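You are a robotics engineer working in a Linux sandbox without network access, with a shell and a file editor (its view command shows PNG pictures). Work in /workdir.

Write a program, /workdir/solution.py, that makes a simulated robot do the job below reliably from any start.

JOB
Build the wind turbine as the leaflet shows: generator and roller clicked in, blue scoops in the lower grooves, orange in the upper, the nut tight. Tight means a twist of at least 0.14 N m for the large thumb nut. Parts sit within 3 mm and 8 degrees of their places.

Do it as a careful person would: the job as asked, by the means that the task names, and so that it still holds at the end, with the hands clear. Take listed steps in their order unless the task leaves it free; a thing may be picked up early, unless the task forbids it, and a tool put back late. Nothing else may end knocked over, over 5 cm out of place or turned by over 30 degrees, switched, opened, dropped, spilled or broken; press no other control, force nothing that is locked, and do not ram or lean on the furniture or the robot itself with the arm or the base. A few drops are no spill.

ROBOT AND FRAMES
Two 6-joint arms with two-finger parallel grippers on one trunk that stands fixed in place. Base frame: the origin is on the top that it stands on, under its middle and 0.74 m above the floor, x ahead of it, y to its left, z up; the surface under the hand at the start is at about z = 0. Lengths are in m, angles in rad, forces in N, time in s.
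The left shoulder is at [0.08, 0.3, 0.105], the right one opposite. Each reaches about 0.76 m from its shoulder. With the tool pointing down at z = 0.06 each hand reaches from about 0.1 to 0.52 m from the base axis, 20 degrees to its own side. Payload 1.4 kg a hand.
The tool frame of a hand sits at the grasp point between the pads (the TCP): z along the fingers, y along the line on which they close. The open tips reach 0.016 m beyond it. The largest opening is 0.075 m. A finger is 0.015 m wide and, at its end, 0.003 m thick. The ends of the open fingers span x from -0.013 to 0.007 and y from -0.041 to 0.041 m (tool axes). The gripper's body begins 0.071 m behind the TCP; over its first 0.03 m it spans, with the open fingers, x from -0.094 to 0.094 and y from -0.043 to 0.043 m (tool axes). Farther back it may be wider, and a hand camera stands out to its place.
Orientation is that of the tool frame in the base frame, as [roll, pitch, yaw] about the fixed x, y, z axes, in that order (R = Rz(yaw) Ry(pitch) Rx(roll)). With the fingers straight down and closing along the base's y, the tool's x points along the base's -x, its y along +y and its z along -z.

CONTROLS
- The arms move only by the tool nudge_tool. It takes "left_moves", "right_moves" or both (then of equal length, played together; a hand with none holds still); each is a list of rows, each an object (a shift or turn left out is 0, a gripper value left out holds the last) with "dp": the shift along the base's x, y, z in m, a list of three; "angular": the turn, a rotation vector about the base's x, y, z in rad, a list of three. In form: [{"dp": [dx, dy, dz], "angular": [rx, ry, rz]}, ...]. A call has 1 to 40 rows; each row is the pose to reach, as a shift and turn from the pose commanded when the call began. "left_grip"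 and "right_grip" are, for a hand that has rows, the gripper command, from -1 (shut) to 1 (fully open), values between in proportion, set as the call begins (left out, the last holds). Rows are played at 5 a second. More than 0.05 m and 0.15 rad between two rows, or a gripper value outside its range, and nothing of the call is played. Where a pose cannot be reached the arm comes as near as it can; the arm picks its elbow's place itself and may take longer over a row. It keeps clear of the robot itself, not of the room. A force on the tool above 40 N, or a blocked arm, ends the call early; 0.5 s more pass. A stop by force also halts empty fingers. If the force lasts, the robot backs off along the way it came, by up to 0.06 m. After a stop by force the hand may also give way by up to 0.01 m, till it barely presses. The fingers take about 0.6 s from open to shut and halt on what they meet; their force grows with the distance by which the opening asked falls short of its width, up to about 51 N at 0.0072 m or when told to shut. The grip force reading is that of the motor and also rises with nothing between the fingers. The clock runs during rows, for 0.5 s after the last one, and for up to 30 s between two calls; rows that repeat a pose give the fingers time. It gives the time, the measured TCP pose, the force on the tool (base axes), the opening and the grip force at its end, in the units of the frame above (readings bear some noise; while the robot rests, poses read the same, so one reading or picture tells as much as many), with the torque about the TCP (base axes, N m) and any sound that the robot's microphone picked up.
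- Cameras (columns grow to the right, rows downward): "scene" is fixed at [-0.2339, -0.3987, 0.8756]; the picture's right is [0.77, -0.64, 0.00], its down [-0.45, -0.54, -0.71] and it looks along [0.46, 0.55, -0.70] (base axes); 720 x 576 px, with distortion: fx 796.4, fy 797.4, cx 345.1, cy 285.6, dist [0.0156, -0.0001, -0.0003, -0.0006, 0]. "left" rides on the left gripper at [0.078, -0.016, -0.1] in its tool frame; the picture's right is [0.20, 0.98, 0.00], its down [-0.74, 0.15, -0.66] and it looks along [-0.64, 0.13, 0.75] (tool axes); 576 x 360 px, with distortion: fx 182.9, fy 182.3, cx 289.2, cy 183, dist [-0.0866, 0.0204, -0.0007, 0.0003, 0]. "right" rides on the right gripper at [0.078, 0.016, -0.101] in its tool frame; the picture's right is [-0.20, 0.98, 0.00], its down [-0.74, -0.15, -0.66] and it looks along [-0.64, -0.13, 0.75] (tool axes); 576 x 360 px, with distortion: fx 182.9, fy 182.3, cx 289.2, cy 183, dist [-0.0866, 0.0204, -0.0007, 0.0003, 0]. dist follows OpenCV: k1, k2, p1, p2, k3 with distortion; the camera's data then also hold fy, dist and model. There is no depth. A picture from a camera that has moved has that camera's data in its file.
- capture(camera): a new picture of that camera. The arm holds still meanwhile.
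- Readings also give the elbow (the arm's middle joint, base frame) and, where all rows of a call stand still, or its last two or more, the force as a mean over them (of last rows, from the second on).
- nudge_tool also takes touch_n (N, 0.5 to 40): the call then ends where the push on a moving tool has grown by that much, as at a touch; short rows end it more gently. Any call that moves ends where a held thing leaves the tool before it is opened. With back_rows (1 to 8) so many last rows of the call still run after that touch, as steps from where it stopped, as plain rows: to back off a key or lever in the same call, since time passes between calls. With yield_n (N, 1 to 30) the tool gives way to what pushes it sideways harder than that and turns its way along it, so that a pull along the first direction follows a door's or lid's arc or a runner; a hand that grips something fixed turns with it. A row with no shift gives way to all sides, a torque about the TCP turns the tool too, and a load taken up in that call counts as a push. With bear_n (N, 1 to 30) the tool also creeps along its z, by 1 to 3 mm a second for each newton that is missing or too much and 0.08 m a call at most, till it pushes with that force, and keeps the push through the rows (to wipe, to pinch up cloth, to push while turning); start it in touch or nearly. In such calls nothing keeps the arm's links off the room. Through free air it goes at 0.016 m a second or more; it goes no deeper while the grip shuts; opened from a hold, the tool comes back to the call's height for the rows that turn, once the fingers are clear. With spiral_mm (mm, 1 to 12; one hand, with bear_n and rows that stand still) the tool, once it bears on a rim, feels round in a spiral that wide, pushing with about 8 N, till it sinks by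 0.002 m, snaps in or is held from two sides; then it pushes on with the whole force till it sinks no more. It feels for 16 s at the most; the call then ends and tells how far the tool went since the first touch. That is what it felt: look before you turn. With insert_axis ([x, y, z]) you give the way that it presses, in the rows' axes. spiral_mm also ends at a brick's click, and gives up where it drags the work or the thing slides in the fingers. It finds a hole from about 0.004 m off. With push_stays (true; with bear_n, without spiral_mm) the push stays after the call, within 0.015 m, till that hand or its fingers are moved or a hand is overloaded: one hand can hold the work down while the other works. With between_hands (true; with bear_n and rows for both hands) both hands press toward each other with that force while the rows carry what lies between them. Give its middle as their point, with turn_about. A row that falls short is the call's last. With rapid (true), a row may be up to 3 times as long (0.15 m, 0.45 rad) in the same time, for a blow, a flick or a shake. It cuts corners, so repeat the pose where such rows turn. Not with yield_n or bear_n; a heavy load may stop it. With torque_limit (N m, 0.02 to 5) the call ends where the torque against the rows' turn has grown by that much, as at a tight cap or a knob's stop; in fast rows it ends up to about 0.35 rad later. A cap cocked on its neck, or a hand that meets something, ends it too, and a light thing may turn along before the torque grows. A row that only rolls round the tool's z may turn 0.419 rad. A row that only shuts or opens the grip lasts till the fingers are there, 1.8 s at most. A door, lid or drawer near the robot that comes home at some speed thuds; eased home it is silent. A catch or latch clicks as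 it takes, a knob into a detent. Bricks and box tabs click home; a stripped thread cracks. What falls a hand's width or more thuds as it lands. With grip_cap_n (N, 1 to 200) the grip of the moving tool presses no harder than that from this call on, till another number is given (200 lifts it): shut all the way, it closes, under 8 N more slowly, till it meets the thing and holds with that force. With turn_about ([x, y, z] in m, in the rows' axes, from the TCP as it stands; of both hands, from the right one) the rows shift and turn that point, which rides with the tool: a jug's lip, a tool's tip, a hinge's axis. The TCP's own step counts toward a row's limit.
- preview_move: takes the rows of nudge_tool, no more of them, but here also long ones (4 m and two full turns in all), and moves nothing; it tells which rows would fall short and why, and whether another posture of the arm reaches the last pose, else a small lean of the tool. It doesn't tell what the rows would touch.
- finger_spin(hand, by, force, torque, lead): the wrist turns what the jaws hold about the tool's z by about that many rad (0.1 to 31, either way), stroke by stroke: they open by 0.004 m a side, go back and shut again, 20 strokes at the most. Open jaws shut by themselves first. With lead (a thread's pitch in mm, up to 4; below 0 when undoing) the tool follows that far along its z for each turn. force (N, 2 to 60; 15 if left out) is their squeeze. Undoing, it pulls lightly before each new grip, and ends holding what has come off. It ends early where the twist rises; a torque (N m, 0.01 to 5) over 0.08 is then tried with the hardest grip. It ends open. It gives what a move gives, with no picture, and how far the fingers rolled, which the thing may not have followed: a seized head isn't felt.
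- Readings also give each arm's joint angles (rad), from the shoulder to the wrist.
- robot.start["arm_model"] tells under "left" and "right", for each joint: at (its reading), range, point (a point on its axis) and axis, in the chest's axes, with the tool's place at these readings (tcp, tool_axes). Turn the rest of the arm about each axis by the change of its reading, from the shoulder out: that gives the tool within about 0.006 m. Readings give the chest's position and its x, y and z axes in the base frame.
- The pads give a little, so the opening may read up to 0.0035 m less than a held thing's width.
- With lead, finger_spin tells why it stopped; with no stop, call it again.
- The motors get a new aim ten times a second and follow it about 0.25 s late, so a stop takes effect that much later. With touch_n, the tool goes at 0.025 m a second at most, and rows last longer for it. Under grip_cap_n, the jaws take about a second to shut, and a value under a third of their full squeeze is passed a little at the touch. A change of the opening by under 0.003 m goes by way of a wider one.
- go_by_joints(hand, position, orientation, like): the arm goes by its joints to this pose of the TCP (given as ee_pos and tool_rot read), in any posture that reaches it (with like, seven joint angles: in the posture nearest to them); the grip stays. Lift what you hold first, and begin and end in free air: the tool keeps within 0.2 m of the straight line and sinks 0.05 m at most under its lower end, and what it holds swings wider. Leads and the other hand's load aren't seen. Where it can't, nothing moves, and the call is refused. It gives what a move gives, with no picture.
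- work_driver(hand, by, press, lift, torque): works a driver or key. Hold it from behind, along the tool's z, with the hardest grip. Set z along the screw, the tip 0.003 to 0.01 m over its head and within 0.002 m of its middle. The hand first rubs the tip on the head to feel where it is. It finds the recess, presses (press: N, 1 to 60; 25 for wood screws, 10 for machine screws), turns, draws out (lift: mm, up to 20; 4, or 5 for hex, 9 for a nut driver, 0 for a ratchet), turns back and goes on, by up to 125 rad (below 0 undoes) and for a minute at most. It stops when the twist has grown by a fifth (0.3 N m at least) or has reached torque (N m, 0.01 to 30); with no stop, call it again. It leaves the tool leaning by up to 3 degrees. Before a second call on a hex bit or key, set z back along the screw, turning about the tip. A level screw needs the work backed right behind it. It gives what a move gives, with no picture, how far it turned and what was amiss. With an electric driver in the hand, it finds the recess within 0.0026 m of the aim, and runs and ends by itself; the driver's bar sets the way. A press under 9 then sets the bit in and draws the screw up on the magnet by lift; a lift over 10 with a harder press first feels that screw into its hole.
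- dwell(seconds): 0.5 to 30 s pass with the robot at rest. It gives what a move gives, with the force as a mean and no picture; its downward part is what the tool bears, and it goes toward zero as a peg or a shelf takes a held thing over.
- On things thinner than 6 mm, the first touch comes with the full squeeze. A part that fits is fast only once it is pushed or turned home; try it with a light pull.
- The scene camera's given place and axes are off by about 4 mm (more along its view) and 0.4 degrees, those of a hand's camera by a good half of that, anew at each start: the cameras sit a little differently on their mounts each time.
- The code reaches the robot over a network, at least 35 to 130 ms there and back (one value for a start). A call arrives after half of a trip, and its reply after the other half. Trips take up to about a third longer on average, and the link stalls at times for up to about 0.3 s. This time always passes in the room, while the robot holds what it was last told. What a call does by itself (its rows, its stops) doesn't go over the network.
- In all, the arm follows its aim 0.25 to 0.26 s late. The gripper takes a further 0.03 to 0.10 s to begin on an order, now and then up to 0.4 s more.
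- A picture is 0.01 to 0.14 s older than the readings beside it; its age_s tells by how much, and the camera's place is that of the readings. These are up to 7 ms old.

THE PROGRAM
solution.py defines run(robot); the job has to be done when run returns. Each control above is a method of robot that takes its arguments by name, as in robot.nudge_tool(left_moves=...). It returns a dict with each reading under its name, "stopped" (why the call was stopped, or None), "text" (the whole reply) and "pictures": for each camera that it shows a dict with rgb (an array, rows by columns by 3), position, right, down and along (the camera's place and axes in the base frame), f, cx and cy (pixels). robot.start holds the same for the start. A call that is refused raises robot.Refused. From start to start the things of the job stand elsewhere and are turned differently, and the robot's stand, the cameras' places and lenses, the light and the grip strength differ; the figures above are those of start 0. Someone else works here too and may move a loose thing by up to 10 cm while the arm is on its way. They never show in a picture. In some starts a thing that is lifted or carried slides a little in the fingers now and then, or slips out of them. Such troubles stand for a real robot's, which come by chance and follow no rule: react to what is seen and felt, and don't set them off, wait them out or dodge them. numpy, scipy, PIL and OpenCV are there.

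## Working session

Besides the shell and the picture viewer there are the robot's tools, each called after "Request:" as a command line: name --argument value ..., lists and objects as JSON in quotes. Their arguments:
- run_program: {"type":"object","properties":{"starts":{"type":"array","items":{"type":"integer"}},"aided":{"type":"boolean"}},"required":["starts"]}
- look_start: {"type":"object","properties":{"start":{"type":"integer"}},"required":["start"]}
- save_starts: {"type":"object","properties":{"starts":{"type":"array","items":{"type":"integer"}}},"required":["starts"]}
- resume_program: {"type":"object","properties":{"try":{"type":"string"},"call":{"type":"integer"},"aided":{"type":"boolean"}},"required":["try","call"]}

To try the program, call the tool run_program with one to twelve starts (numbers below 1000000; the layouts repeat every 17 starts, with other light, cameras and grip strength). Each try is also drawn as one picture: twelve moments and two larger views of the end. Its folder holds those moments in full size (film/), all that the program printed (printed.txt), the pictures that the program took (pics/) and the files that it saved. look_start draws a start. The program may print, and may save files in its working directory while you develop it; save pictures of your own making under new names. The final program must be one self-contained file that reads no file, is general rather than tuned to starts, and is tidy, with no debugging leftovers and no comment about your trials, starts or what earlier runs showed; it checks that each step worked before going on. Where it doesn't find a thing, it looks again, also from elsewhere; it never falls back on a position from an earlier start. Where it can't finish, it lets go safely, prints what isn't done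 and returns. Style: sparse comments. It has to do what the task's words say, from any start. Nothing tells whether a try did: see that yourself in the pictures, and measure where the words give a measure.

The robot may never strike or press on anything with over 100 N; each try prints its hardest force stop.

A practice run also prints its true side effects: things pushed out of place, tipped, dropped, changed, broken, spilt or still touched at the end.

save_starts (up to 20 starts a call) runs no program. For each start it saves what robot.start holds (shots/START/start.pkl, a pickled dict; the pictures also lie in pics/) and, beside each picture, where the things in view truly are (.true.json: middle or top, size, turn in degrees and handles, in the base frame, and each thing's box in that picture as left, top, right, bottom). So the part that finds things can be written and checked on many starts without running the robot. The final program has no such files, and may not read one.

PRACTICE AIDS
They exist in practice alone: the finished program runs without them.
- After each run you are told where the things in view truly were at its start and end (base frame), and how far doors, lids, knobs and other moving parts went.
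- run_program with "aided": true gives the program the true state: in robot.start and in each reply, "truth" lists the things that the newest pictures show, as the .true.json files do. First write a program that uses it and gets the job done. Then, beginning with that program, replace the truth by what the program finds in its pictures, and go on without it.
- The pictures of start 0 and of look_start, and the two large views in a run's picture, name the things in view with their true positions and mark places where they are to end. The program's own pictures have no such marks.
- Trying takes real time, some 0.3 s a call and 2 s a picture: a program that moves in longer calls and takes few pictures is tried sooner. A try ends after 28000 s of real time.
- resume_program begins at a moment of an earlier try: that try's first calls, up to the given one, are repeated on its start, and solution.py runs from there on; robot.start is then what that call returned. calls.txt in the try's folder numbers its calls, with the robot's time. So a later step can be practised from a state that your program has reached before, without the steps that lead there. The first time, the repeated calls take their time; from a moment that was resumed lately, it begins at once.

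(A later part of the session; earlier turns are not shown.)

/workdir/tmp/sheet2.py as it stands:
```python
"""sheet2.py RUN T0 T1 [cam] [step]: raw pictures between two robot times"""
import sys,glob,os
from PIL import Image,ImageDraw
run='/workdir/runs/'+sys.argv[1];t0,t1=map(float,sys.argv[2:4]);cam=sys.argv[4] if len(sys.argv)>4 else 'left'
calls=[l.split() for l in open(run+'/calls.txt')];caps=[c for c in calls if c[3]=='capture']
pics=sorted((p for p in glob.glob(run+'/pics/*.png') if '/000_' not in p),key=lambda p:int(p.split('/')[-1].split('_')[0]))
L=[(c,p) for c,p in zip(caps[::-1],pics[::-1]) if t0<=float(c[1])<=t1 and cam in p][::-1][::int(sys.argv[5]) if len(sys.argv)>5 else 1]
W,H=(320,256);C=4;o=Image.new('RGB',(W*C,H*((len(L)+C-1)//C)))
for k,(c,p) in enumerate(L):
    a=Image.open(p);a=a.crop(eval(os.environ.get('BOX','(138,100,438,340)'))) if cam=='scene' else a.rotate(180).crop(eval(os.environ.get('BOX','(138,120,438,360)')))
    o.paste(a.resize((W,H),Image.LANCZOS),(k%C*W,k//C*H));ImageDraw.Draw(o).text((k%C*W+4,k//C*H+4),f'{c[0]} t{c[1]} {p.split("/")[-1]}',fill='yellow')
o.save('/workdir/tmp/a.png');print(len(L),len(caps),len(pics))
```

```bash
cd /workdir; cat dev/i_job.py
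```

```text
from h_plan import *


# ---------------------------------------------------------- handling parts

def grip_motions(part):
    """How a held part can move, one a column: along the pads, across them, up; sway, pitch, and spin about its axis."""
    up = part.state.R[:, 2] if abs(part.state.R[1, 2]) < 0.7 else -UP
    axes = np.array([np.cross((0, 1, 0), up), (0, 1, 0), up])
    pivots = np.outer((1, 1, 0), PINCH - part.state.p)
    return np.hstack([np.vstack([axes.T, 0 * axes]) * MM, twists_about(pivots, axes) * DEG])


def grip_doubt(part, *deviations):
    """Covariance of a held part from the standard deviations of those motions in mm and degrees."""
    A = grip_motions(part) * deviations
    return A @ A.T


def notice_shift(cell, views, things, guesses, wide, tolerated=NARROW, sought=WIDE):
    """Moves the first of the things, which carries the others, if their edges show much better somewhere else."""
    part, before, belief = things[0], things[0].state, cell.belief

    def refit(state, cov, reaches):
        part.state = state
        outlines = Belief().assume(part, cov).fit(cell.sightings(views, things), reaches)
        found, count = matched(outlines)
        return sum(o.evidence for o in outlines) * found / max(count, 10), found / max(count, 10), part.state

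    slot = belief.slots[part]
    old_score, old_share, _ = refit(before, belief.cov[slot, slot] + wide / 100, tolerated)
    score, share, state = max((refit(guess, wide, sought) for guess in guesses), key=lambda result: result[0])
    part.state = before
    shifted = share > max(old_share + 0.12, 0.6) and score > 1.3 * old_score + 1
    if shifted:
        debug('slid', part.kind, round(old_share, 2), round(share, 2), (state.minus(before) / np.repeat([MM, DEG], 3)).round(1))
        part.state = state
        belief.loosen(part, wide)
    return shifted


def observe(arm, reaches=NARROW, scene=False):
    """Looks with the hand's camera, and with the scene's if asked; gives the things that are not where expected."""
    views, part = [arm.cell.view(arm)] + ([arm.cell.view()] if scene else []), arm.held
    if part and part.kind != 'bearing':
        slides = [part.state.shifted(-drop * MM * arm.tool.world.R[2]) for drop in (0, 3, 6)]
        sway = 2.5 if part.kind in SCOOPS else 1
        notice_shift(arm.cell, views[:1], [part], slides, grip_doubt(part, 0.8, 0.3, 4, sway, 2.5, 5))
    return arm.cell.look(*views, reaches=reaches)


def take_over(arm, part, grasp):
    """The pads centre the part and line it up with themselves; along them it stays where it stood."""
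    cell, motions = arm.cell, grip_motions(Node(grasp.inv()))
    keep = motions @ np.diag([0.5 if part.kind in SCOOPS else 1, 0, 1, 0, 1, 1]) @ np.linalg.inv(motions)
    cell.belief.attach(part, arm.tool, keep)
    part.state = seated(part.kind, grasp).inv().plus(keep @ part.state.minus(grasp.inv()))
    deviations = (1.2, 0.5, 1.3, 1.5, 1.3, 5) if part.kind in SCOOPS else (0.8, 0.4, 0.7, 1, 1, 3)
    cell.belief.loosen(part, grip_doubt(part, *deviations))
    cell.loose.remove(part)
    arm.held, arm.held_gap = part, arm.gap


def between_pads(arm, kind):
    return max(HOLDS[kind].width - 3.5, 1.3) < arm.gap / MM < HOLDS[kind].width + 4.5


def reach_for(arm, part, grasp, gap):
    """Brings the fingers close over a part that is still where it was planned for."""
    cell, planned, hover = arm.cell, part.world, (part.world @ grasp).raised(hover_height(part.kind))
    if arm.gap > max(gap, 0.044):
        arm.grip(max(gap, 0.04))
    higher = [hover.raised(dz) for dz in np.arange(1, 6) * 0.01]
    arm.travel([hover, *itertools.takewhile(lambda pose: arm.can_take(pose, 8 * MM, gap), higher)][-1])
    arm.grip(gap)
    cell.belief.loosen(part, doubt(3, 0, 0, 15))
    observe(arm, WIDE, scene=True)
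    moved = part.world.minus(planned)
    if part not in cell.loose or norm(moved[:3]) > 8 * MM or norm(moved[3:]) > 12 * DEG:
        raise Setback(f'the {part.kind} is not where it was')
    if not arm.would_go((part.world @ grasp).shifted(-4 * MM * unit(part.world.p))):
        arm.shun()
        raise Setback(f'the {part.kind} is too near the robot for this grasp')
    arm.slide((part.world @ grasp).raised(hover_height(part.kind)), 0.05)
    arm.slide((part.world @ grasp).raised(6 * MM), 0.025)


def drag(arm, part, hook, spot):
    """Draws a part along the table with a corner of the shut finger tips in its bore. It is then sought anew."""
    arm.grip(0)
    reach_for(arm, part, hook, 0)
    arm.sink(PINCH, (part.world @ hook)(PINCH), press=2)
    debug('touch', arm.force, (arm.tool.world.p - (part.world @ hook).p) / MM)
    for shift in np.linspace(part.world.p - spot.p, 0, 5)[1:]:
        arm.slide(spot.shifted(shift) @ hook, 0.015)
        debug('dragged', arm.force, (arm.tool.world.p - (part.world @ hook).p) / MM)
    arm.cell.lose(part)
    arm.shun()
    arm.lift(hover_height(part.kind) + 0.01)


def pick(arm, part, grasp):
    cell, name = arm.cell, held_as(part, grasp)
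    gap, hover = open_gap(name), (part.world @ grasp).raised(hover_height(part.kind))
    reach_for(arm, part, grasp, gap)
    # From this low, the bearing's seal is seen too flatly to tell whether it is still there.
    there = part not in cell.update([cell.view(arm)])[1] or part.kind == 'bearing'
    if there:
        arm.sink(PINCH, (part.world @ grasp)(PINCH) + 0.6 * MM * UP)
        arm.play([arm.aim] * 6, 0, grip_cap_n=HOLDS[name].squeeze)
        debug('closed', (arm.tool.world.inv() @ part.world).minus(grasp.inv())[:3] / MM, 'gap', round(arm.gap / MM, 1))
    if not between_pads(arm, name):
        arm.grip(gap)
        arm.slide(hover, 0.04)
        observe(arm, WIDE, scene=True)
        arm.shun()
        raise Setback(f'the fingers missed the {part.kind}' if there else f'the {part.kind} is not where it was')
    take_over(arm, part, grasp)
    arm.opening = gap
    arm.lift(0.02, 0.04)
    observe(arm, WIDE)


def set_down(arm, poses=None):
    cell, part = arm.cell, arm.held
    if not poses:
        poses = standing(part.kind, free_spots(cell, part))
        poses += [arm.stopover.raised(4 * MM)] if arm.stopover else []
    costs, turn = table_efforts(arm, part, poses, [part.state.inv()])
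    if np.isinf(costs.min(initial=np.inf)):
        raise Setback(f'there is no room to put down the {part.kind}')
    pose = poses[costs.argmin()] @ turns(part.kind)[turn[costs.argmin(), 0]]
    arm.travel(pose.raised(0.02) @ part.state.inv())
    observe(arm, scene=True)
    arm.slide(pose.raised(6 * MM) @ part.state.inv(), 0.02)
    arm.sink(part.state.p, pose.p - 4 * MM * UP, 4 * MM, press=2)
    part.state, part.parent, arm.held = part.world if lies(part) else on_table(part.world), None, None
    cell.loose.append(part)
    cell.belief.assume(part, leeway(part, 3, 10))
    arm.grip(arm.opening)
    arm.lift(hover_height(part.kind) + 0.01)
    if lies(part):
        cell.lose(part)
    observe(arm)


def fetch(cell, kind, holds, later_costs):
    """Gets a part of this kind into the building hand, held so that it can be fitted."""
    helper = cell.arms[1]
    for _ in range(4):
        cell.search(kind)
        plan = plan_fetch(cell, kind, holds, later_costs)
        if np.isinf(plan.cost) or plan.arm.dislike(plan.part.world @ plan.grasp) > 7:
            plan = cheapest([plan, plan_clearing(cell, plan.part), plan_dragging(cell, plan.part)])
        if np.isinf(plan.cost):
            cell.lose(plan.part)
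            raise Setback(f'there is no way to grasp the {kind}')
        debug('plan', plan.part.kind, round(plan.cost, 1), plan.arm.hand, (plan.part.world.p[:2] / MM).round(), 'tilt', round(np.arccos(-plan.grasp.R[2, 2]) / DEG), 'arc', round(heading(plan.grasp((0.004, 0, 0.016))) / DEG), 'spot', plan.spot and (plan.spot.p / MM).round())
        cell.make_way_for(plan.arm)
        if plan.arm is helper and helper.surveys < 2:
            cell.survey(helper, lambda: helper.surveys >= 2)
            continue
        plan.arm.stopover = plan.spot
        try:
            if plan.dragged:
                drag(plan.arm, plan.part, plan.grasp, plan.spot)
                continue
            pick(plan.arm, plan.part, plan.grasp)
        except cell.robot.Refused:
            plan.arm.shun()
            raise
        if plan.spot is None:
            return
        set_down(plan.arm, [plan.spot])
    raise Setback(f'the {kind} could not be brought within reach')


# ---------------------------------------------------------------- building

SOCKET, SHAFT_TOP, THREAD_TOP, PITCH = (0.035, 0, 0), 0.198, 0.192, 0.00125
IDLE_TWIST, TIGHT_TWIST, PLATE_PLAY = 0.1, 0.33, 3.5 * DEG
# The leaflet's steps: kind, and height of the part's foot (mm).
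LEAFLET = (('generator', 16), ('roller', 42), ('bearing', 37), ('wheel', 45), ('plate', 58), *[('blue', 61)] * 3,
           ('plate', 114), *[('orange', 117)] * 3, ('disc', 170), ('nut', 184))
# Where a part is tried next if it comes down on the rim: along the pads and across them (mm).
SEARCH = ((0, 0), (-1.2, 0), (1.2, 0), (-0.5, -1.1), (0.5, 1.1), (-1, 1.1), (1, -1.1), (0, 0), (-2.3, -0.5), (2.3, 0.5),
          (-2.3, 0.8), (2.3, -0.8))
CLICKERS, SLIDERS = ('generator', 'roller'), ('bearing', 'wheel')


def due_yaw(plates_below):
    """The first plate lines up with the base; the second is turned against it by half the way between two grooves."""
    return (wrap(plates_below[-1].state.yaw, THIRDS[1]) + THIRDS[1]) / 2 if plates_below else 0.0


class Step:
    """Fits one part."""

    def __init__(self, cell, kind, height):
        self.cell, self.arm, self.kind = cell, cell.arms[0], kind
        self.seat = self.part = self.grasp = None
        self.tried = self.threaded = self.tight = False
        self.plates = [part for part in cell.fitted if part.kind == 'plate']
        if kind in SCOOPS:
            seats, self.depth = [Node(turn @ GROOVE, self.plates[-1]) for turn in turns('plate')], GROOVE_DEPTH
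            self.seats = [s for s in seats if all(norm(s.world.p - part.world.p) > 0.01 for part in cell.fitted)]
            return
        parent, pose = cell.base, upright(height * MM * UP, due_yaw(self.plates))
        self.depth = SHAFT_TOP - height * MM
        if kind == 'generator':
            pose, self.depth = pose.shifted(SOCKET), 5 * MM
        elif kind == 'roller':
            parent, pose, self.depth = cell.fitted[0], pose.raised(-LEAFLET[0][1] * MM), 9 * MM
        self.seats = [Node(pose @ turn, parent) for turn in turns(kind)]

    def efforts(self, holds, slack=0.5):
        """The effort of fitting with each grasp (rows) at each seat (columns)."""
        rises = (self.depth - 0.07 if self.kind in SLIDERS else 0, self.depth + 0.012)
        poses = [seat.world @ grasp for grasp in holds for seat in self.seats]
        obstacles = [thing for thing in self.cell.obstacles() if thing is not self.part]
        costs = effort(self.arm, poses, rises, obstacles, release_gap(self.kind), slack).reshape(len(holds), -1)
        return costs + [[self.hides_ends(seat, grasp) for seat in self.seats] for grasp in holds]

    def hides_ends(self, seat, grasp):
        """Whether the hand's camera would see neither end of a scoop at this seat."""
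        eye = (seat.world @ grasp)(self.arm.camera.state.p)
        sight = seat.world(np.array([(0, 18, 35), (0, -18, 35)]) * MM) - eye
        return self.kind in SCOOPS and np.all(cast(self.plates, eye, unit(sight))[0] < norm(sight))

    def over(self, height):
        """The tool's pose that holds the part this high over its seat."""
        return self.seat.world.raised(height) @ (self.arm.held.state.inv() if self.arm.held else self.grasp)

    def offset(self):
        return self.part.world.p - self.seat.world.p

    def allow_spin(self):
        """The plates spin freely on the shaft, so any touch may turn them."""
        for plate in self.plates:
            self.cell.belief.loosen(plate, doubt(0.1, 0, 0, 3 if plate is self.seat.parent else 2))

    def allow_knock(self):
        self.cell.belief.loosen(self.part, grip_doubt(self.part, 0.1, 0.15, 0.2, 0.4, 0.4, 1))
        self.allow_spin()

    def has_spun(self, plate, views):
        guesses = [plate.state @ upright((0, 0, 0), yaw) for yaw in np.arange(-60, 60, 10) * DEG]
        tier = [plate] + [part for part in self.cell.fitted if part.parent is plate]
        return notice_shift(self.cell, views, tier, guesses, doubt(0.01, yaw=8), tolerated=(2,), sought=NARROW)

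    def approach(self):
        """Carries the part to the easiest of its seats; a scoop stops a little outside the rotor."""
        arm = self.arm
        (costs,) = self.efforts([arm.held.state.inv()])
        if np.isinf(costs.min()):
            raise Setback(f'the {self.kind} sits badly in the fingers')
        self.seat = self.seats[sweep(costs)[0] if self.kind == 'nut' else costs.argmin()]
        pose = self.over(self.depth + 0.012)
        aside = pose.shifted(0.012 * unit((self.seat.world.p - self.cell.base.world.p) * (1, 1, 0)))
        arm.travel(aside if self.kind in SCOOPS and arm.can_take(aside, 2 * MM) else pose)
        self.allow_spin()
        observe(arm, (8, 4, 2), scene=True)

    def beside_groove(self):
        """Whether a scoop that has gone down is seen to stand on the plate instead of in its groove."""
        if self.kind not in SCOOPS:
            return False
        self.allow_knock()
        observe(self.arm)
        note(self, 'seen')
        return norm(self.offset()[:2]) > 3.5 * MM

    def enter(self):
        """Brings the part past the rim of its seat, feeling round if it comes down on it."""
        arm = self.arm
        dip = SHAFT_TOP - THREAD_TOP if self.kind == 'nut' else min(self.depth, 8 * MM)
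        for along, across in SEARCH:
            shift = rot_z(arm.tool.world.yaw) @ (along, across, 0) * MM
            arm.slide(self.over(self.depth + 7 * MM).shifted(shift), 0.02)
            if self.part in observe(arm) and self.kind in SCOOPS:
                break
            if self.offset()[2] < self.depth + 4.5 * MM or arm.held.world.lean > 1.5 * DEG:
                arm.slide(self.over(self.depth + 7 * MM).shifted(shift), 0.02)
            note(self, 'lined')
            arm.sink(arm.held.state.p, self.seat.world.p + shift + (self.depth - dip - 2 * MM) * UP, dip + 2 * MM)
            note(self, 'entered')
            if self.offset()[2] < self.depth - 0.6 * dip and not self.beside_groove() or self.clicked():
                return
            arm.lift(max(self.depth + 0.011 - self.offset()[2], 4 * MM), 0.02)
            self.allow_knock()
            observe(arm, scene=True)
        raise Setback(f'the {self.kind} did not go in')

    def lower(self):
        """Down the shaft as far as the hand can go."""
        arm = self.arm
        if self.kind in SLIDERS:
            heights = np.linspace(self.depth - 8 * MM, 0, 60)
            free = arm.clearance([arm.tool.angles_for(self.over(h)) for h in heights], [self.cell.base], 0.06)
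            arm.slide(self.over(heights[np.argmax(np.r_[free[1:], 0] < 8 * MM)]), 0.04)
        else:
            arm.slide(self.over(min(6 * MM, self.offset()[2])), 0.04)
            arm.sink(arm.held.state.p, self.seat.world.p, self.depth, press=14)
        note(self, 'lowered')

    def misturn(self):
        return wrap(due_yaw(self.plates[:-1]) - self.plates[-1].state.yaw, THIRDS[1])

    def true_up(self):
        """Turns the plate back to its place by the scoop that stands in it."""
        plate, off = self.plates[-1], self.misturn()
        steps = int(abs(off) / PLATE_PLAY)
        for _ in range(steps):
            before, plate.state = plate.state, plate.state @ upright((0, 0, 0), off / steps)
            if not self.arm.can_take(self.over(MM), 1.5 * MM, release_gap(self.kind)):
                plate.state = before
                break
            self.arm.slide(self.over(MM), 0.01)
            note(self, 'trued')

    def bring_in(self):
        self.approach()
        if self.kind in SCOOPS and self.has_spun(self.plates[-1], [self.cell.view(self.arm)]):
            self.approach()
        self.enter()
        with contextlib.suppress(Setback):
            if self.kind == 'nut':
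                self.arm.play(self.stroke(self.part.state.inv()))
            elif self.kind in SCOOPS:
                self.true_up()
            elif self.kind not in CLICKERS:
                self.threaded = True
                self.lower()

    def place(self):
        """Fetches the part and leaves it in its seat. One that won't go in is put down, to be taken anew."""
        cell, arm = self.cell, self.arm
        if not arm.held:
            costs, holds = zip(*grasps(self.kind))
            fitting = self.efforts([seated(self.kind, grasp) for grasp in holds], 1.5).min(1)
            fetch(cell, self.kind, holds, costs + fitting)
        self.part, self.threaded = arm.held, False
        try:
            self.bring_in()
        except Slipped:
            # A part that slips out right over its seat mostly drops into it; the next look tells.
            if norm(self.offset()[:2]) > 0.012:
                raise
        except Setback:
            arm.shun()
            set_down(arm)
            raise
        dropped, rest = not arm.held, THREAD_TOP - self.seat.state.p[2] if self.kind == 'nut' else 0
        self.part.state, self.part.parent, arm.held = self.seat.state.raised(rest), self.seat.parent, None
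        cell.fitted.append(self.part)
        self.let_go()
        if dropped and self.kind in CLICKERS and not self.clicked():
            self.disown()

    def let_go(self):
        """Opens the fingers; round a scoop they ease first, or it springs back and kicks the plate round."""
        if self.kind in SCOOPS:
            self.arm.grip(0, 2)
        self.arm.grip(release_gap(self.kind))
        self.cell.belief.assume(self.part, self.play_in_seat())
        self.allow_spin()

    def play_in_seat(self):
        return doubt(0.4, 1.5, 2, 5) if self.kind in SCOOPS else doubt(0.2, 1.5, 0.3, 5)

    def clicked(self):
        return self.kind in CLICKERS and self.cell.clicks > CLICKERS.index(self.kind)

    def regrip(self, squeeze):
        """Shuts the fingers on the placed part, if it is there."""
        self.arm.grip(0, squeeze)
        if not between_pads(self.arm, self.kind):
            self.arm.grip(open_gap(self.kind))
            self.arm.lift(0.03)
            self.disown()

    def disown(self):
        """Counts the part as loose again, so that it is sought and taken anew."""
        cell, part = self.cell, self.part
        part.state, part.parent = part.world, None
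        cell.fitted.remove(part)
        cell.loose.append(part)
        cell.belief.assume(part, doubt(2, 3, 2, 8))
        observe(self.arm, WIDE, scene=True)
        raise Setback(f'the {self.kind} is not in its seat')

    def click_in(self):
        """Presses the part till it clicks, taking it a little higher each time."""
        arm = self.arm
        for _ in range(3):
            if self.clicked():
                return
            arm.lift(2 * MM, 0.01)
            self.regrip(HOLDS[self.kind].squeeze)
            start = arm.aim
            for push in np.arange(2, 15, 2) * MM:
                if not self.clicked() and arm.force[2] < 26:
                    arm.play(arm.ramp(start.raised(-push), 0.01) + [start.raised(-push)])
            note(self, 'pressed')
            arm.play([arm.aim] + arm.ramp(start, 0.02) + [start], release_gap(self.kind))

    def stroke(self, grasp):
        """Aims that turn the nut clockwise as far as the arm can follow."""
        seats = [self.seats[i] for i in sweep(self.efforts([grasp])[0])]
        yaws = np.unwrap([seat.world.yaw for seat in seats])
        axis = np.r_[self.seat.world.p[:2], self.part.world.p[2] - MM]
        return [self.arm.aim_for(upright(axis, yaw) @ grasp) for yaw in np.arange(yaws[0], yaws[-1] - 0.05, -0.13)]

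    def screw_on(self):
        """Runs the nut down stroke by stroke and tightens it. Free strokes show the joints' own friction."""
        arm, nut, idle, firm = self.arm, self.part, [IDLE_TWIST], False
        for count in range(70):
            aims = self.stroke(grasp_pose(2 * MM * UP, 0, 35 * DEG))
            arm.play([arm.aim] * 2 + arm.ramp(min(aims, key=lambda aim: norm(aim.minus(arm.aim))), 0.05), 0.042)
            if self.tight:
                return
            arm.play([aim for aim in aims[::-1] if aim.minus(arm.aim)[5] > 0] + aims[:1])
            if firm or count % 5 == 0:
                self.cell.belief.loosen(nut, doubt(0, 1, 0, 0))
                observe(arm)
                note(self, 'stroke')
            self.regrip(40 if firm else 25)
            if firm:
                self.tight = self.tighten(aims, np.median(idle))
            else:
                firm = bool(arm.play(aims, torque_limit=0.15)['stopped']) or arm.torque[2] > np.median(idle) + 0.12
                idle.append(arm.torque[2])
                nut.state = nut.state.raised(-PITCH * 0.13 * (len(aims) - 1) / (2 * np.pi))
        arm.grip(0.042)
        raise Setback('the nut did not get tight')

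    def tighten(self, aims, idle):
        """Turns on in small steps till the twist, less the joints' own friction, is well over what is asked."""
        for before, after in zip(aims, aims[1:]):
            for share in (1 / 3, 2 / 3, 1):
                if self.arm.play([before.plus(share * after.minus(before))])['stopped']:
                    return False
                debug('twist', self.arm.torque[2], idle)
                if self.arm.torque[2] > idle + TIGHT_TWIST:
                    return True
        return False

    def check(self):
        """Draws the hand back and makes sure that the part shows in its seat."""
        arm, part = self.arm, self.part
        for rise in (hover_height(self.kind), 0.02):
            arm.lift(rise)
            views = [self.cell.view(arm), self.cell.view()]
            for plate in self.plates if self.kind in SCOOPS else ():
                self.has_spun(plate, views)
            odd = self.cell.look(*views)
            off = part.state.minus(self.seat.state)
            debug('let go', part.kind, part in odd, off / np.repeat([MM, DEG], 3))
            shows = part not in odd and norm(off[:3]) < 2.5 * MM and norm(off[3:5]) < 7 * DEG
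            if self.clicked() if self.kind in CLICKERS else shows:
                return
            self.cell.belief.assume(part, self.play_in_seat())
        debug('CHECK FAILED')
        if self.threaded or self.tight:
            part.state = self.seat.state
            print(f'The {self.kind} is on the shaft, but could not be seen to sit at its height.')
        else:
            self.disown()

    def square_tier(self):
        """Takes a tier's last scoop again if its plate has been knocked askew."""
        arm, (costs, holds) = self.arm, zip(*grasps(self.kind))
        for _ in range(4):
            efforts = self.efforts(holds)[:, 0] + costs
            debug('askew', round(self.misturn() / DEG), efforts.min().round(1))
            if abs(self.misturn()) < 1.5 * PLATE_PLAY or np.isinf(efforts.min()):
                break
            self.grasp = holds[efforts.argmin()]
            arm.travel(self.over(0.02))
            observe(arm)
            arm.slide(self.over(0.015), 0.02)
            arm.sink(PINCH, self.over(MM)(PINCH))
            arm.grip(0, 10)
            if between_pads(arm, self.kind):
                self.true_up()
            self.let_go()
            self.check()
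        if abs(self.misturn()) > 2 * PLATE_PLAY:
            print(f'The plate with the {self.kind} scoops is left turned by {abs(self.misturn()) / DEG:.0f} degrees.')

    def run(self):
        troubled = self.tried or any(old.kind == self.kind for old in self.cell.lost)
        self.cell.maybe_fallen, self.tried = self.kind if troubled else None, True
        if self.part not in self.cell.fitted:
            self.place()
        if self.kind == 'nut':
            self.screw_on()
        elif self.kind in CLICKERS:
            self.click_in()
        self.check()
        if self.kind in SCOOPS and len(self.seats) == 1:
            self.square_tier()


def sweep(costs):
    """The numbers of the easy turns next to the easiest, in clockwise order."""
    easy, first, last = costs < costs.min() + 1.5, costs.argmin(), costs.argmin()
    while easy[(first + 1) % len(costs)] and first - last < 5:
        first += 1
    while easy[last - 1] and first - last < 10:
        last -= 1
    return np.arange(first, last - 1, -1) % len(costs)


def persist(cell, action, patience=12):
    for arm in cell.arms:
        arm.shunned.clear()
    while True:
        try:
            for arm in cell.arms:
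                if arm.held and arm.stopover:
                    set_down(arm)
            return action()
        except (Setback, cell.robot.Refused) as trouble:
            patience -= 4 if isinstance(trouble, Unseen) else 1
            if patience <= 0:
                raise
            print(f'Trying again: {trouble}.')


def withdraw(cell):
    """Empties the hands, on a free spot or else on whatever is below, and takes them away."""
    for arm in cell.arms:
        with contextlib.suppress(Setback, cell.robot.Refused):
            if arm.held:
                set_down(arm)
        try:
            if arm.held:
                arm.play(arm.ramp(arm.aim.raised(-arm.held.world.p[2]), 0.025), touch_n=8)
                arm.held = None
                arm.grip(arm.opening)
            cell.park(arm)
        except (Setback, cell.robot.Refused) as trouble:
            print(f'The {arm.hand} arm stays where it is: {trouble}.')


def run(robot):
    cell, done = Cell(robot), 0
    try:
        persist(cell, cell.explore)
        for step in LEAFLET:
            persist(cell, Step(cell, *step).run)
            done += 1
    except (Setback, robot.Refused) as trouble:
        print(f'Stopped: {trouble}. Not fitted:', ', '.join(step[0] for step in LEAFLET[done:]))
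    withdraw(cell)
```

```bash
cd /workdir; ls runs/084_start8004 runs/084_start8004/film; awk '$2>660' runs/084_start8004/calls.txt | cut -c1-170 | head -150
```

```text
runs/084_start8004:
calls.txt
film
film.png
pics
printed.txt
solution.py

runs/084_start8004/film:
00_0s.png
01_60s.png
02_130s.png
03_262s.png
04_334s.png
05_427s.png
06_529s.png
07_604s.png
08_665s.png
09_730s.png
10_792s.png
11_843s.png
577 665.1 s nudge_tool
578 665.1 s capture
579 665.2 s capture
580 673.5 s capture
581 673.5 s capture
582 681.0 s nudge_tool
583 682.4 s nudge_tool
584 682.5 s capture
585 682.5 s capture
586 694.9 s nudge_tool
587 696.5 s nudge_tool
588 696.5 s capture
589 696.6 s capture
590 708.4 s nudge_tool
591 709.8 s nudge_tool
592 711.0 s nudge_tool
593 711.0 s capture
594 711.1 s capture
595 724.4 s nudge_tool
596 728.4 s nudge_tool
597 729.6 s nudge_tool
598 729.6 s capture
599 729.7 s capture
600 743.3 s nudge_tool
601 744.6 s nudge_tool
602 744.7 s capture
603 744.7 s capture
604 758.6 s nudge_tool
605 760.0 s nudge_tool
606 761.2 s nudge_tool
607 761.2 s capture
608 761.3 s capture
609 773.3 s nudge_tool
610 777.4 s nudge_tool
611 778.5 s nudge_tool
612 778.6 s capture
613 778.7 s capture
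614 790.6 s nudge_tool
615 792.0 s nudge_tool
616 792.0 s capture
617 792.1 s capture
618 802.7 s nudge_tool
619 804.1 s nudge_tool
620 805.2 s nudge_tool
621 805.3 s capture
622 805.4 s capture
623 816.7 s nudge_tool
624 818.1 s nudge_tool
625 819.2 s nudge_tool
626 819.3 s capture
627 819.4 s capture
628 830.1 s nudge_tool
629 831.5 s nudge_tool
630 832.7 s nudge_tool
631 832.7 s capture
632 832.8 s capture
633 843.1 s nudge_tool
```

```bash
cd /workdir; cat dev/g_cell.py dev/e_find.py
```

```text
from f_arm import *


# ------------------------------------------------------------ the workplace

KIT = {'disc': 1, 'blue': 3, 'orange': 3, 'plate': 2, 'wheel': 1, 'generator': 1, 'nut': 1, 'roller': 1, 'bearing': 1}
# How far edges are sought from where they are expected, round by round (pixels).
NARROW, WIDE = (5, 3, 2), (10, 5, 3, 2)


class Cell:
    """What is known of the arms, the cameras and the things on the table."""

    def __init__(self, robot):
        self.robot, self.belief = robot, Belief()
        self.scene_camera = Node(camera_pose(robot.start['pictures']['scene']))
        self.belief.assume(self.scene_camera, doubt(3.5, 4.5, 0.3, 0.3))
        self.arms = [Arm(self, hand) for hand in SIDE]
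        self.fixtures, self.bounds = [Node(Pose(), None, 'trunk')], [Node(Pose(), None, 'trunk margin')]
        self.base, self.loose, self.lost, self.fitted, self.clicks = None, [], [], [], 0
        self.maybe_fallen = None

    def take(self, reply):
        for arm in self.arms:
            arm.read(reply)
        return self.listen(reply)

    def listen(self, reply):
        for line in reply['text'].splitlines():
            if line.startswith('heard'):
                self.clicks += line.count('snap') - line.count('pop')
        return reply

    def things(self):
        return [self.base] * bool(self.base) + self.fitted + self.loose + [arm.held for arm in self.arms if arm.held]

    def obstacles(self, arm=None):
        """All that stands on the table and, if an arm is given, the other arm."""
        others = [node for a in self.arms if arm not in (None, a) for node in (a.links, a.fittings, *a.fingers)]
        standing = [self.base] * bool(self.base) + self.fitted + self.loose
        return self.fixtures + self.bounds + standing + [old for old in self.lost if self.missing(old.kind)] + others

    def scene(self, view):
        """All that may show in a view."""
        bodies = [node for arm in self.arms for node in (arm.links, arm.palm, *arm.fingers)]
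        return self.fixtures + self.things() + bodies + [a.fittings for a in self.arms if a.camera is not view.node]

    def view(self, arm=None):
        name, camera = (arm.hand, arm.camera) if arm else ('scene', self.scene_camera)
        return View(self.listen(self.robot.capture(camera=name))['pictures'][name], camera)

    def sightings(self, views, things):
        return [(view, things, self.scene(view)) for view in views]

    def update(self, views, reaches=NARROW):
        """Brings the belief in line with the views; gives the outlines, and the things that are not where expected."""
        things, before = self.things(), self.belief.snapshot()
        outlines = self.belief.fit(self.sightings(views, things), reaches)
        odd = [thing for thing in things if not agrees(outlines, thing, 0.45)]
        if odd:
            self.belief.restore(before)
            outlines = self.belief.fit(self.sightings(views, [thing for thing in things if thing not in odd]), reaches)
        for part in self.loose:
            self.belief.loosen(part, doubt(0.2, 0, 0, 2))
        return outlines, odd

    def look(self, *views, reaches=NARROW):
        """Updates the belief, gives up loose parts that have gone, and seeks the missing ones."""
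        outlines, odd = self.update(views, reaches)
        for part in [part for part in self.loose if part in odd or not agrees(outlines, part, 0.85)]:
            if part in odd and not self.refit(part, views):
                self.lose(part)
            elif any(self.is_misread(part, view) for view in views):
                debug('misread', part.kind)
                self.lose(part)
        for view in views:
            self.seek(view)
        return odd

    def is_misread(self, part, view):
        base = self.base if part.kind == self.maybe_fallen else None
        return (base or part.kind in SCOOPS) and misread(view, part, self.scene(view), base)

    def refit(self, part, views):
        """Follows a loose part that has been nudged a little, if it shows there."""
        before = part.state
        outlines = Belief().assume(part, leeway(part, 4, 15)).fit(self.sightings(views, [part]), (6, 3, 2))
        self.belief.assume(part, leeway(part, 2, 8))
        if not agrees(outlines, part, 0.65):
            part.state = before
        return part.state is not before

    def lose(self, part):
        """Gives up a part's place, but keeps clear of it till the part has been found again."""
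        self.loose.remove(part)
        self.lost.append(part)

    def missing(self, kind):
        return KIT[kind] - sum(thing.kind == kind for thing in self.things())

    def seek(self, view):
        x, y, _ = self.base.world.p
        low, high = (-0.03, y - 0.46), (x + 0.36, y + 0.48)
        if view.node is not self.scene_camera:
            below = view.node.parent.world.p[:2]
            low, high = np.maximum(low, below - 0.3), np.minimum(high, below + 0.3)
        for kind in KIT:
            while self.missing(kind) and np.all(np.subtract(high, low) > 0.05):
                score, part = find(view, kind, self.scene(view), low, high)
                if kind == self.maybe_fallen and score < 0.85 and high[1] > y - 0.26:
                    # Among the other kit's parts, a fallen one can't be told apart.
                    rival = find(view, kind, self.scene(view), np.maximum(low, (-1, y - 0.31)), high, self.base)
                    score, part = (rival[0] - 0.15, rival[1]) if rival[0] - 0.15 > score else (score, part)
                if not part or score < self.least_score(part):
                    break
                self.add_loose(part, view)

    def least_score(self, part):
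        """A match has to be the better the deeper it lies among the parts of the other kit."""
        return np.interp(self.base.world.local(part.world.p)[0], (0.33, 0.45), (0.5, 0.8))

    def add_loose(self, part, view):
        self.belief.forget_all_but(self.things(), KIT)
        self.loose.append(part)
        self.lost = [old for old in self.lost if self.missing(old.kind) and norm(old.world.p - part.world.p) > 0.025]
        SHAPES['other kit'].solids[0].clearings.append(self.base.world.local(part.world.p)[:2])
        self.belief.assume(part, leeway(part, 10, 20)).fit([(view, [part], self.scene(view))], (2,))

    def find_base(self, view, least_score=0.35):
        score, base = find(view, 'base', self.scene(view), (0.1, -0.6), (0.65, 0.75))
        if score > least_score:
            self.base = base
            self.fixtures.append(Node(Pose(), base, 'leaflets'))
            self.bounds += [Node(Pose(), base, kind) for kind in ('wall', 'other kit')]
            self.belief.assume(base, doubt(10, yaw=5))
            self.look(self.view(), reaches=NARROW if view.node is self.scene_camera else WIDE)

    def calibrate(self, arm, view):
        """The first match of a hand's view, which may be off by several degrees."""
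        self.belief.fit([(view, arm.fingers, [arm.palm, *arm.fingers])], (6, 3, 2))
        before, results = self.belief.snapshot(), []
        for wrist in [(0, 0, 0), *itertools.product((-0.04, 0.04), repeat=3)]:
            guess = np.zeros(len(self.belief.cov))
            guess[self.belief.slots[arm.tool]][3:6] = wrist
            outlines = self.belief.fit([(view, self.things(), self.scene(view))], (20, 10, 5, 3), guess)
            found, count = matched(outlines)
            agreeing = sum(o.count >= 15 and o.found > 0.7 * o.count for o in outlines)
            results.append((found / max(count, 1) * (agreeing >= 2), self.belief.snapshot()))
            self.belief.restore(before)
            if results[-1][0] > 0.75:
                break
        share, best = max(results, key=lambda result: result[0])
        if share > 0.6:
            self.belief.restore(best)
            arm.calibrated = True

    def lookouts(self, arm):
        """Postures from which the hand's camera sees the table, those that face the base first."""
        facing = heading(self.base.world.p - arm_root(arm.hand))
        for reach, height, tilt in ((0.2, 0.15, 0.1), (0.34, 0.15, 0.15), (0.27, 0.25, 0.45)):
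            for turn in (0, -0.6, 0.6, -1.1, 1.1):
                posture = arm.posture(facing + turn * SIDE[arm.hand], reach, height, tilt, 0.4 * turn)
                margin = 0.02 if arm.calibrated else 0.04
                if arm.tool.room(posture) > 0.02 and arm.clearance([posture], self.obstacles(arm))[0] > margin:
                    yield posture

    def survey(self, arm, done):
        for posture in self.lookouts(arm):
            if done():
                return
            try:
                arm.go_to(posture)
            except Setback:
                continue
            self.look(self.view())
            view = self.view(arm)
            if not arm.calibrated:
                self.calibrate(arm, view)
            if arm.calibrated:
                self.look(view, reaches=WIDE)
                arm.surveys += 1

    def park(self, arm):
        if not arm.parked:
            places = ((1.2, 0.37), (1.2, 0.25), (0.9, 0.25), (0.6, 0.25), (0.3, 0.25), (0, 0.25))
            postures = [arm.posture(bearing * SIDE[arm.hand], reach, 0.2, 0.3) for bearing, reach in places]
            arm.go_to(postures[np.minimum(arm.clearance(postures, self.obstacles(arm)), 0.05).argmax()])
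            arm.parked = True

    def make_way_for(self, arm):
        self.park(self.arms[arm is self.arms[0]])

    def search(self, kind):
        """Looks round with one hand after the other till all parts of this kind are known."""
        if self.missing(kind):
            self.look(*[self.view(arm) for arm in self.arms if arm.calibrated and not arm.parked], self.view())
        for arm in self.arms:
            if self.missing(kind):
                self.make_way_for(arm)
                self.survey(arm, lambda: not self.missing(kind))
        if not any(part.kind == kind for part in self.loose):
            raise Unseen(f'no {kind} is in sight')

    def complete(self):
        return not any(self.missing(kind) for kind in KIT)

    def views_from_above(self):
        """Views for finding the base, with the arms in one high posture after another."""
        left, right = self.arms
        yield self.view()
        for arm, bearing, reach in ((right, -1.2, 0.37), (left, -0.5, 0.26), (left, 0.4, 0.26), (right, 0.5, 0.26)):
            arm.go_to(arm.posture(bearing, reach, 0.28, 0.6))
            yield self.view()
            yield self.view(arm)
        raise Unseen('the base is not in sight')

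    def explore(self):
        if not self.base:
            self.find_base(self.view(), 0.6)
        for arm in self.arms:
            arm.rise()
            arm.inch()
        views = self.views_from_above()
        while not self.base:
            self.find_base(next(views))
        self.arms.sort(key=lambda arm: norm(self.base.world.p - arm_root(arm.hand)))
        builder, helper = self.arms
        self.park(helper)
        self.look(self.view())
        self.survey(builder, lambda: builder.surveys >= 3 and self.complete())
from d_body import *


# ----------------------------------------------------------- finding parts

HUES = {'pine': (163, 210, 0.2), 'green': (135, 170, 0.35), 'blue': (230, 280, 0.33), 'orange': (41, 64, 0.45),
        'yellow': (64, 95, 0.45), 'red': (10, 42, 0.45), 'slate': (205, 295, 0.08)}
# Per kind: the paint that gives it away, that patch's height, a radius within it and radii beyond it (mm).
PATCHES = {'base': ('pine', 13, 40, 100), 'disc': ('green', 3, 45, 60), 'plate': ('white', 3, 47, 57),
           'wheel': ('yellow', 9, 19, 31), 'blue': ('blue', 26, 6, 44), 'orange': ('orange', 26, 6, 44),
           'generator': ('slate', 13, 10, 31), 'nut': ('black', 8, 11, 26), 'roller': ('red', 6, 4, 16),
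           'bearing': ('seal', 8, 7.7, 10.4, 5.2)}
# Leans at which a part may come to rest after a fall (degrees).
FALLS = {'generator': (0, 30, 90, 115, 140), 'roller': (0, 90), 'bearing': (0,), 'wheel': (0, 20),
         'plate': (0, 15), 'blue': (0, 90, -90), 'orange': (0, 90, -90), 'disc': (0, 15), 'nut': (0, 90)}
CELL = 0.0015


def paint_map(view, paint):
    """How much each pixel looks like the paint; against the table, it stands out by about 1."""
    if paint == 'seal':
        return np.log(np.maximum(view.image[..., 0], 0) + 6) / -0.175
    light, a, b = cv2.split(cv2.GaussianBlur(view.image, (0, 0), 0.7))
    light = np.maximum(light, 0) + 6
    saturation = np.hypot(a, b) / light
    if paint not in HUES:
        return np.log(light * (1 + saturation)) / -0.7 if paint == 'black' else np.log(light) / 0.22 - 4 * saturation
    low, high, least = HUES[paint]
    if paint == 'slate':
        saturation = np.minimum(saturation, 0.5 - saturation)
    hue = np.degrees(np.arctan2(b, a)) % 360
    return np.clip(np.minimum(hue - low, high - hue) / 4 + 0.5, 0, 1) * np.clip(saturation / least - 0.5, 0, 1)


def table_grid(low, high, z):
    x, y = np.meshgrid(np.arange(low[0], high[0], CELL), np.arange(low[1], high[1], CELL), indexing='ij')
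    return np.stack([x, y, np.full_like(x, z)], -1)


def in_sight(view, scene, points):
    flat = points.reshape(-1, 3)
    sight = flat - view.node.world.p
    free = cast(scene, view.node.world.p, unit(sight))[0] > norm(sight)
    return (free & view.inside(view.project(flat))).reshape(points.shape[:-1])


def bare(view, scene, grid):
    """Where on a grid nothing known covers the picture."""
    coarse, eye = grid[2::4, 2::4], view.node.world.p
    empty = np.isinf(cast(scene, eye, unit(coarse.reshape(-1, 3) - eye))[0]).reshape(coarse.shape[:2])
    return (cv2.resize(np.float32(empty), grid.shape[1::-1]) > 0.6) & view.inside(view.project(grid))


def patch_places(view, paints, kind, scene, low, high):
    """Places between two corners where a patch like the kind's shows, the likeliest first."""
    _, z, *radii = PATCHES[kind]
    beyond = max(radii)
    grid = table_grid(np.subtract(low, beyond * MM), np.add(high, beyond * MM), z * MM)
    values = np.where(bare(view, scene, grid), sample(paints, view.project(grid)), np.float32('nan'))
    score = np.zeros_like(values)
    for way in polar(np.arange(20) * np.pi / 10, MM / CELL)[:, :2]:
        inner, *outer = (np.roll(values, np.round(r * way).astype(int), (0, 1)) for r in radii)
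        score += np.nan_to_num(np.clip(inner - np.max(outer, 0), -0.6, 0.6)) / 12
    score = cv2.GaussianBlur(score, (0, 0), 0.3 if kind == 'bearing' else 1)
    score *= np.all((grid[..., :2] >= low) & (grid[..., :2] <= high), axis=-1)
    while score.max() > 0.12:
        place = grid[np.unravel_index(score.argmax(), score.shape)]
        score[norm(grid - place) < max(0.6 * beyond, 12) * MM] = 0
        yield place * (1, 1, 0)


def stencil(view, thing, margin):
    """A grid of pixels round the thing, with the thing's depth and its softened patch on it."""
    middle = thing.world(thing.shape.middle)
    reach = (thing.shape.size + margin) / view.scale(middle)
    steps = np.linspace(-reach, reach, 48)
    pixels = view.project(middle) + np.stack(np.meshgrid(steps, steps), -1)
    depth, paint = (x.reshape(48, 48) for x in cast([thing], view.node.world.p, view.rays(pixels)))
    patch = np.float32(paint == PAINT[PATCHES[thing.kind][0]])
    return pixels, depth, cv2.GaussianBlur(patch, (0, 0), max(24 / reach, 0.5))


def slide_into_place(view, paints, thing):
    """Shifts the thing on the table to where its patch matches best; gives the match."""
    pixels, _, patch = stencil(view, thing, 20 * MM)
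    template = np.float32(1.15 * patch - cv2.GaussianBlur(patch, (0, 0), 2))
    match = cv2.filter2D(sample(paints, pixels) - 0.5, -1, template, borderType=cv2.BORDER_REPLICATE)[12:37, 12:37]
    row, column = np.unravel_index(match.argmax(), match.shape)
    middle, eye = thing.world(thing.shape.middle), view.node.world.p
    ray = view.rays(view.project(middle) + pixels[row + 12, column + 12] - pixels[24, 24])[0]
    thing.state = thing.state.shifted(eye + ray * (middle - eye)[2] / ray[2] - middle)
    return match.max()


def likeness(view, paints, thing, scene):
    """How well the thing's patch shows where it should, from 0 to 1."""
    pixels, depth, patch = stencil(view, thing, 2 * MM)
    other = cast(scene, view.node.world.p, view.rays(pixels))[0].reshape(depth.shape)
    near = cv2.dilate(np.uint8(np.isfinite(depth)), np.ones((7, 7))) > 0
    shown = near & view.inside(pixels) & (depth <= other)
    least = {'black': 0.75, 'pine': 0.25}.get(PATCHES[thing.kind][0], 0.45)
    if patch[shown].sum() <= least * patch.sum() or patch[shown].std() < 0.1:
        return 0
    (own, shared), (_, seen) = np.cov(patch[shown], sample(paints, pixels)[shown])
    return np.clip(shared / own / 0.7, 0, 1) * max(shared, 0) / np.sqrt(own * seen + 1e-12)


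def seal_likeness(view, paints, bearing, scene):
    """How much of the bearing's seal shows darker than the steel on both its sides, from 0 to 1."""
    _, z, *radii = PATCHES['bearing']
    points = bearing.world(polar(np.arange(24) * np.pi / 12, np.c_[radii], z) * MM)
    seal, *steel = sample(paints, view.project(points), cv2.INTER_CUBIC)
    return max(np.mean(np.clip(3 * (seal - np.max(steel, 0)), -1, 1) * in_sight(view, scene, points[0])), 0) ** 2


def groove_pose(view, plate, scene):
    """The plate's pose, turned so that its grooves lie on the darkest lines."""
    arc = np.linspace(0.1, np.pi - 0.1, 14)
    lines = GROOVE.p + polar(arc, np.array([[17.0], [14.3], [19.7]]) * MM, GROOVE_DEPTH)
    poses = [plate.world @ upright((0, 0, 0), yaw) for yaw in np.arange(0, 360, 2) * DEG]
    points = np.array([pose(lines) for pose in poses])
    light = sample(view.image, view.project(points))[..., 0]
    darker = np.clip(light[:, 1:].min(1) - light[:, 0], -10, 30) * in_sight(view, scene, points[:, 0] + 2 * MM * UP)
    return poses[darker.sum(1).reshape(3, -1).sum(0).argmax()]


def has_fallen(part):
    return part.world.p[2] > 2 * MM or part.world.lean > 2 * DEG


def leeway(part, shift, turn):
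    """Covariance of a loose part's pose; only one that has fallen may also lie higher or lean."""
    return doubt(shift, shift / 2, turn, turn) if has_fallen(part) else doubt(shift, yaw=turn)


def overlaps(thing, scene):
    if thing.kind == 'base':
        return False
    body = thing.shape.solids[0]
    foot = thing.world(polar(body.arc(MM), body.radius - MM, 2.7 * MM)) + 3 * MM * UP * has_fallen(thing)
    return foot[:, 2].min() < 0 or any(other.shape.solids[0].distance(other.world.local(foot)).min() < 0.5 * MM
                                       for other in scene)


def settle(view, paints, thing, scene):
    """Fits the thing's outline to the view; gives the score of that match, from 0 to 1."""
    sighting = [(view, [thing], scene + [thing])]
    reach = np.clip(min(thing.shape.radius / 4, 5 * MM) / view.scale(thing.world.p), 2, 9)
    Belief().assume(thing, leeway(thing, 6, 15)).fit(sighting, (reach,))
    if thing.kind == 'plate':
        thing.state = groove_pose(view, thing, scene + [thing])
    found, count = matched(Belief().assume(thing, leeway(thing, 6, 15)).fit(sighting, (3, 2)))
    judge = seal_likeness if thing.kind == 'bearing' else likeness
    return 0 if overlaps(thing, scene) else judge(view, paints, thing, scene) * found / max(count, 10)


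def standing_poses(kind, place):
    if kind in SCOOPS:
        return [upright(place - polar(yaw, 0.008), yaw) for yaw in np.arange(0, 360, 20) * DEG]
    return [upright(place, -np.pi / 2)]


def fallen_poses(kind, place, eye, base):
    """How a fallen part may lie, on the table or on the base, if it shows at this place."""
    slab = base.shape.solids[0]
    nearer = place + (eye - place) * slab.corners[:, 2].max() / eye[2]
    spots = [place] + [nearer] * bool(slab.distance(base.world.local(nearer[None]))[0] < 0.01)
    return [resting(kind, spot, rot_z(yaw * DEG) @ rot_y(lean * DEG)) for spot in spots for lean in FALLS[kind]
            for yaw in range(0, 360 if lean or kind in SCOOPS else 1, 60 if 0 < lean < 45 else 24)]


def match_at(view, paints, kind, place, scene, base=None):
    """The best match (score, thing) for a thing that stands near a place or, if the base is given, has fallen there."""
    poses = fallen_poses(kind, place, view.node.world.p, base) if base else standing_poses(kind, place)
    tries = [Node(pose, None, kind) for pose in poses]
    if PATCHES[kind][0] in HUES:
        tries = sorted(tries, key=lambda thing: -slide_into_place(view, paints, thing))[:max(3, len(tries) // 6)]
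    return max(((settle(view, paints, thing, scene), thing) for thing in tries), key=lambda match: match[0])


def misread(view, part, scene, base=None):
    """Whether a part of the scene matches the view clearly better when it is turned another way."""
    paints, scene = paint_map(view, PATCHES[part.kind][0]), [thing for thing in scene if thing is not part]
    own = settle(view, paints, Node(part.world, None, part.kind), scene)
    score, other = match_at(view, paints, part.kind, part.world(skin(part.kind).mean(0)) * (1, 1, 0), scene, base)
    return score > max(own + 0.2, 0.75) and norm(other.world.minus(part.world)[3:]) > 10 * DEG


def find(view, kind, scene, low, high, base=None):
    """The best match (score, thing) for a thing between two corners that is not yet in the scene."""
    paints, best = paint_map(view, PATCHES[kind][0]), (0.0, None)
    places = patch_places(view, paints, kind, [thing for thing in scene if thing is not base], low, high)
    for place in itertools.islice(places, 3 if base else 8):
        best = max(best, match_at(view, paints, kind, place, scene, base), key=lambda match: match[0])
        if best[0] > 0.85:
            break
    return best
```

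```bash
cd /workdir; awk '$2>540 && $2<690' runs/084_start8004/calls.txt | cut -c1-170 | awk '{printf "%s:%s:%s  ", $1,$2,substr($4,1,3)}'; python3 tmp/sheet2.py 084_start8004 600 700 left 1
```

```text
473:540.7:go_  474:541.5:go_  475:542.3:go_  476:543.0:go_  477:543.8:go_  478:544.6:go_  479:545.3:go_  480:546.1:go_  481:546.2:cap  482:548.1:nud  483:549.5:nud  484:551.1:nud  485:551.1:cap  486:551.2:cap  487:561.9:nud  488:563.1:nud  489:563.1:cap  490:563.2:cap  491:564.0:pre  492:565.8:nud  493:567.4:nud  494:567.4:cap  495:568.9:go_  496:569.6:go_  497:570.4:go_  498:571.1:go_  499:573.5:nud  500:574.9:nud  501:575.0:cap  502:580.6:nud  503:580.7:cap  504:580.7:cap  505:581.8:cap  506:584.4:nud  507:584.5:cap  508:585.8:go_  509:586.6:go_  510:587.4:go_  511:588.1:go_  512:588.9:go_  513:589.7:go_  514:590.4:go_  515:591.2:go_  516:592.0:go_  517:592.7:go_  518:593.5:go_  519:594.2:go_  520:595.0:go_  521:595.8:go_  522:596.5:go_  523:597.3:go_  524:598.1:go_  525:598.8:go_  526:598.9:cap  527:601.1:nud  528:602.4:nud  529:604.0:nud  530:604.0:cap  531:604.1:cap  532:615.3:nud  533:616.7:nud  534:616.7:cap  535:616.8:cap  536:617.3:pre  537:618.7:nud  538:620.1:nud  539:620.1:cap  540:621.1:go_  541:621.8:go_  542:622.6:go_  543:623.4:go_  544:624.1:go_  545:624.9:go_  546:627.3:nud  547:628.6:nud  548:628.7:cap  549:634.3:nud  550:634.4:cap  551:634.5:cap  552:635.4:cap  553:638.1:nud  554:638.2:cap  555:640.1:nud  556:640.9:go_  557:641.6:go_  558:642.4:go_  559:643.2:go_  560:643.9:go_  561:644.7:go_  562:645.5:go_  563:646.2:go_  564:647.0:go_  565:647.8:go_  566:648.5:go_  567:649.3:go_  568:650.1:go_  569:650.8:go_  570:651.6:go_  571:651.7:cap  572:653.7:nud  573:654.9:nud  574:656.5:nud  575:656.5:cap  576:656.6:cap  577:665.1:nud  578:665.1:cap  579:665.2:cap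  580:673.5:cap  581:673.5:cap  582:681.0:nud  583:682.4:nud  584:682.5:cap  585:682.5:cap  13 162 162
```

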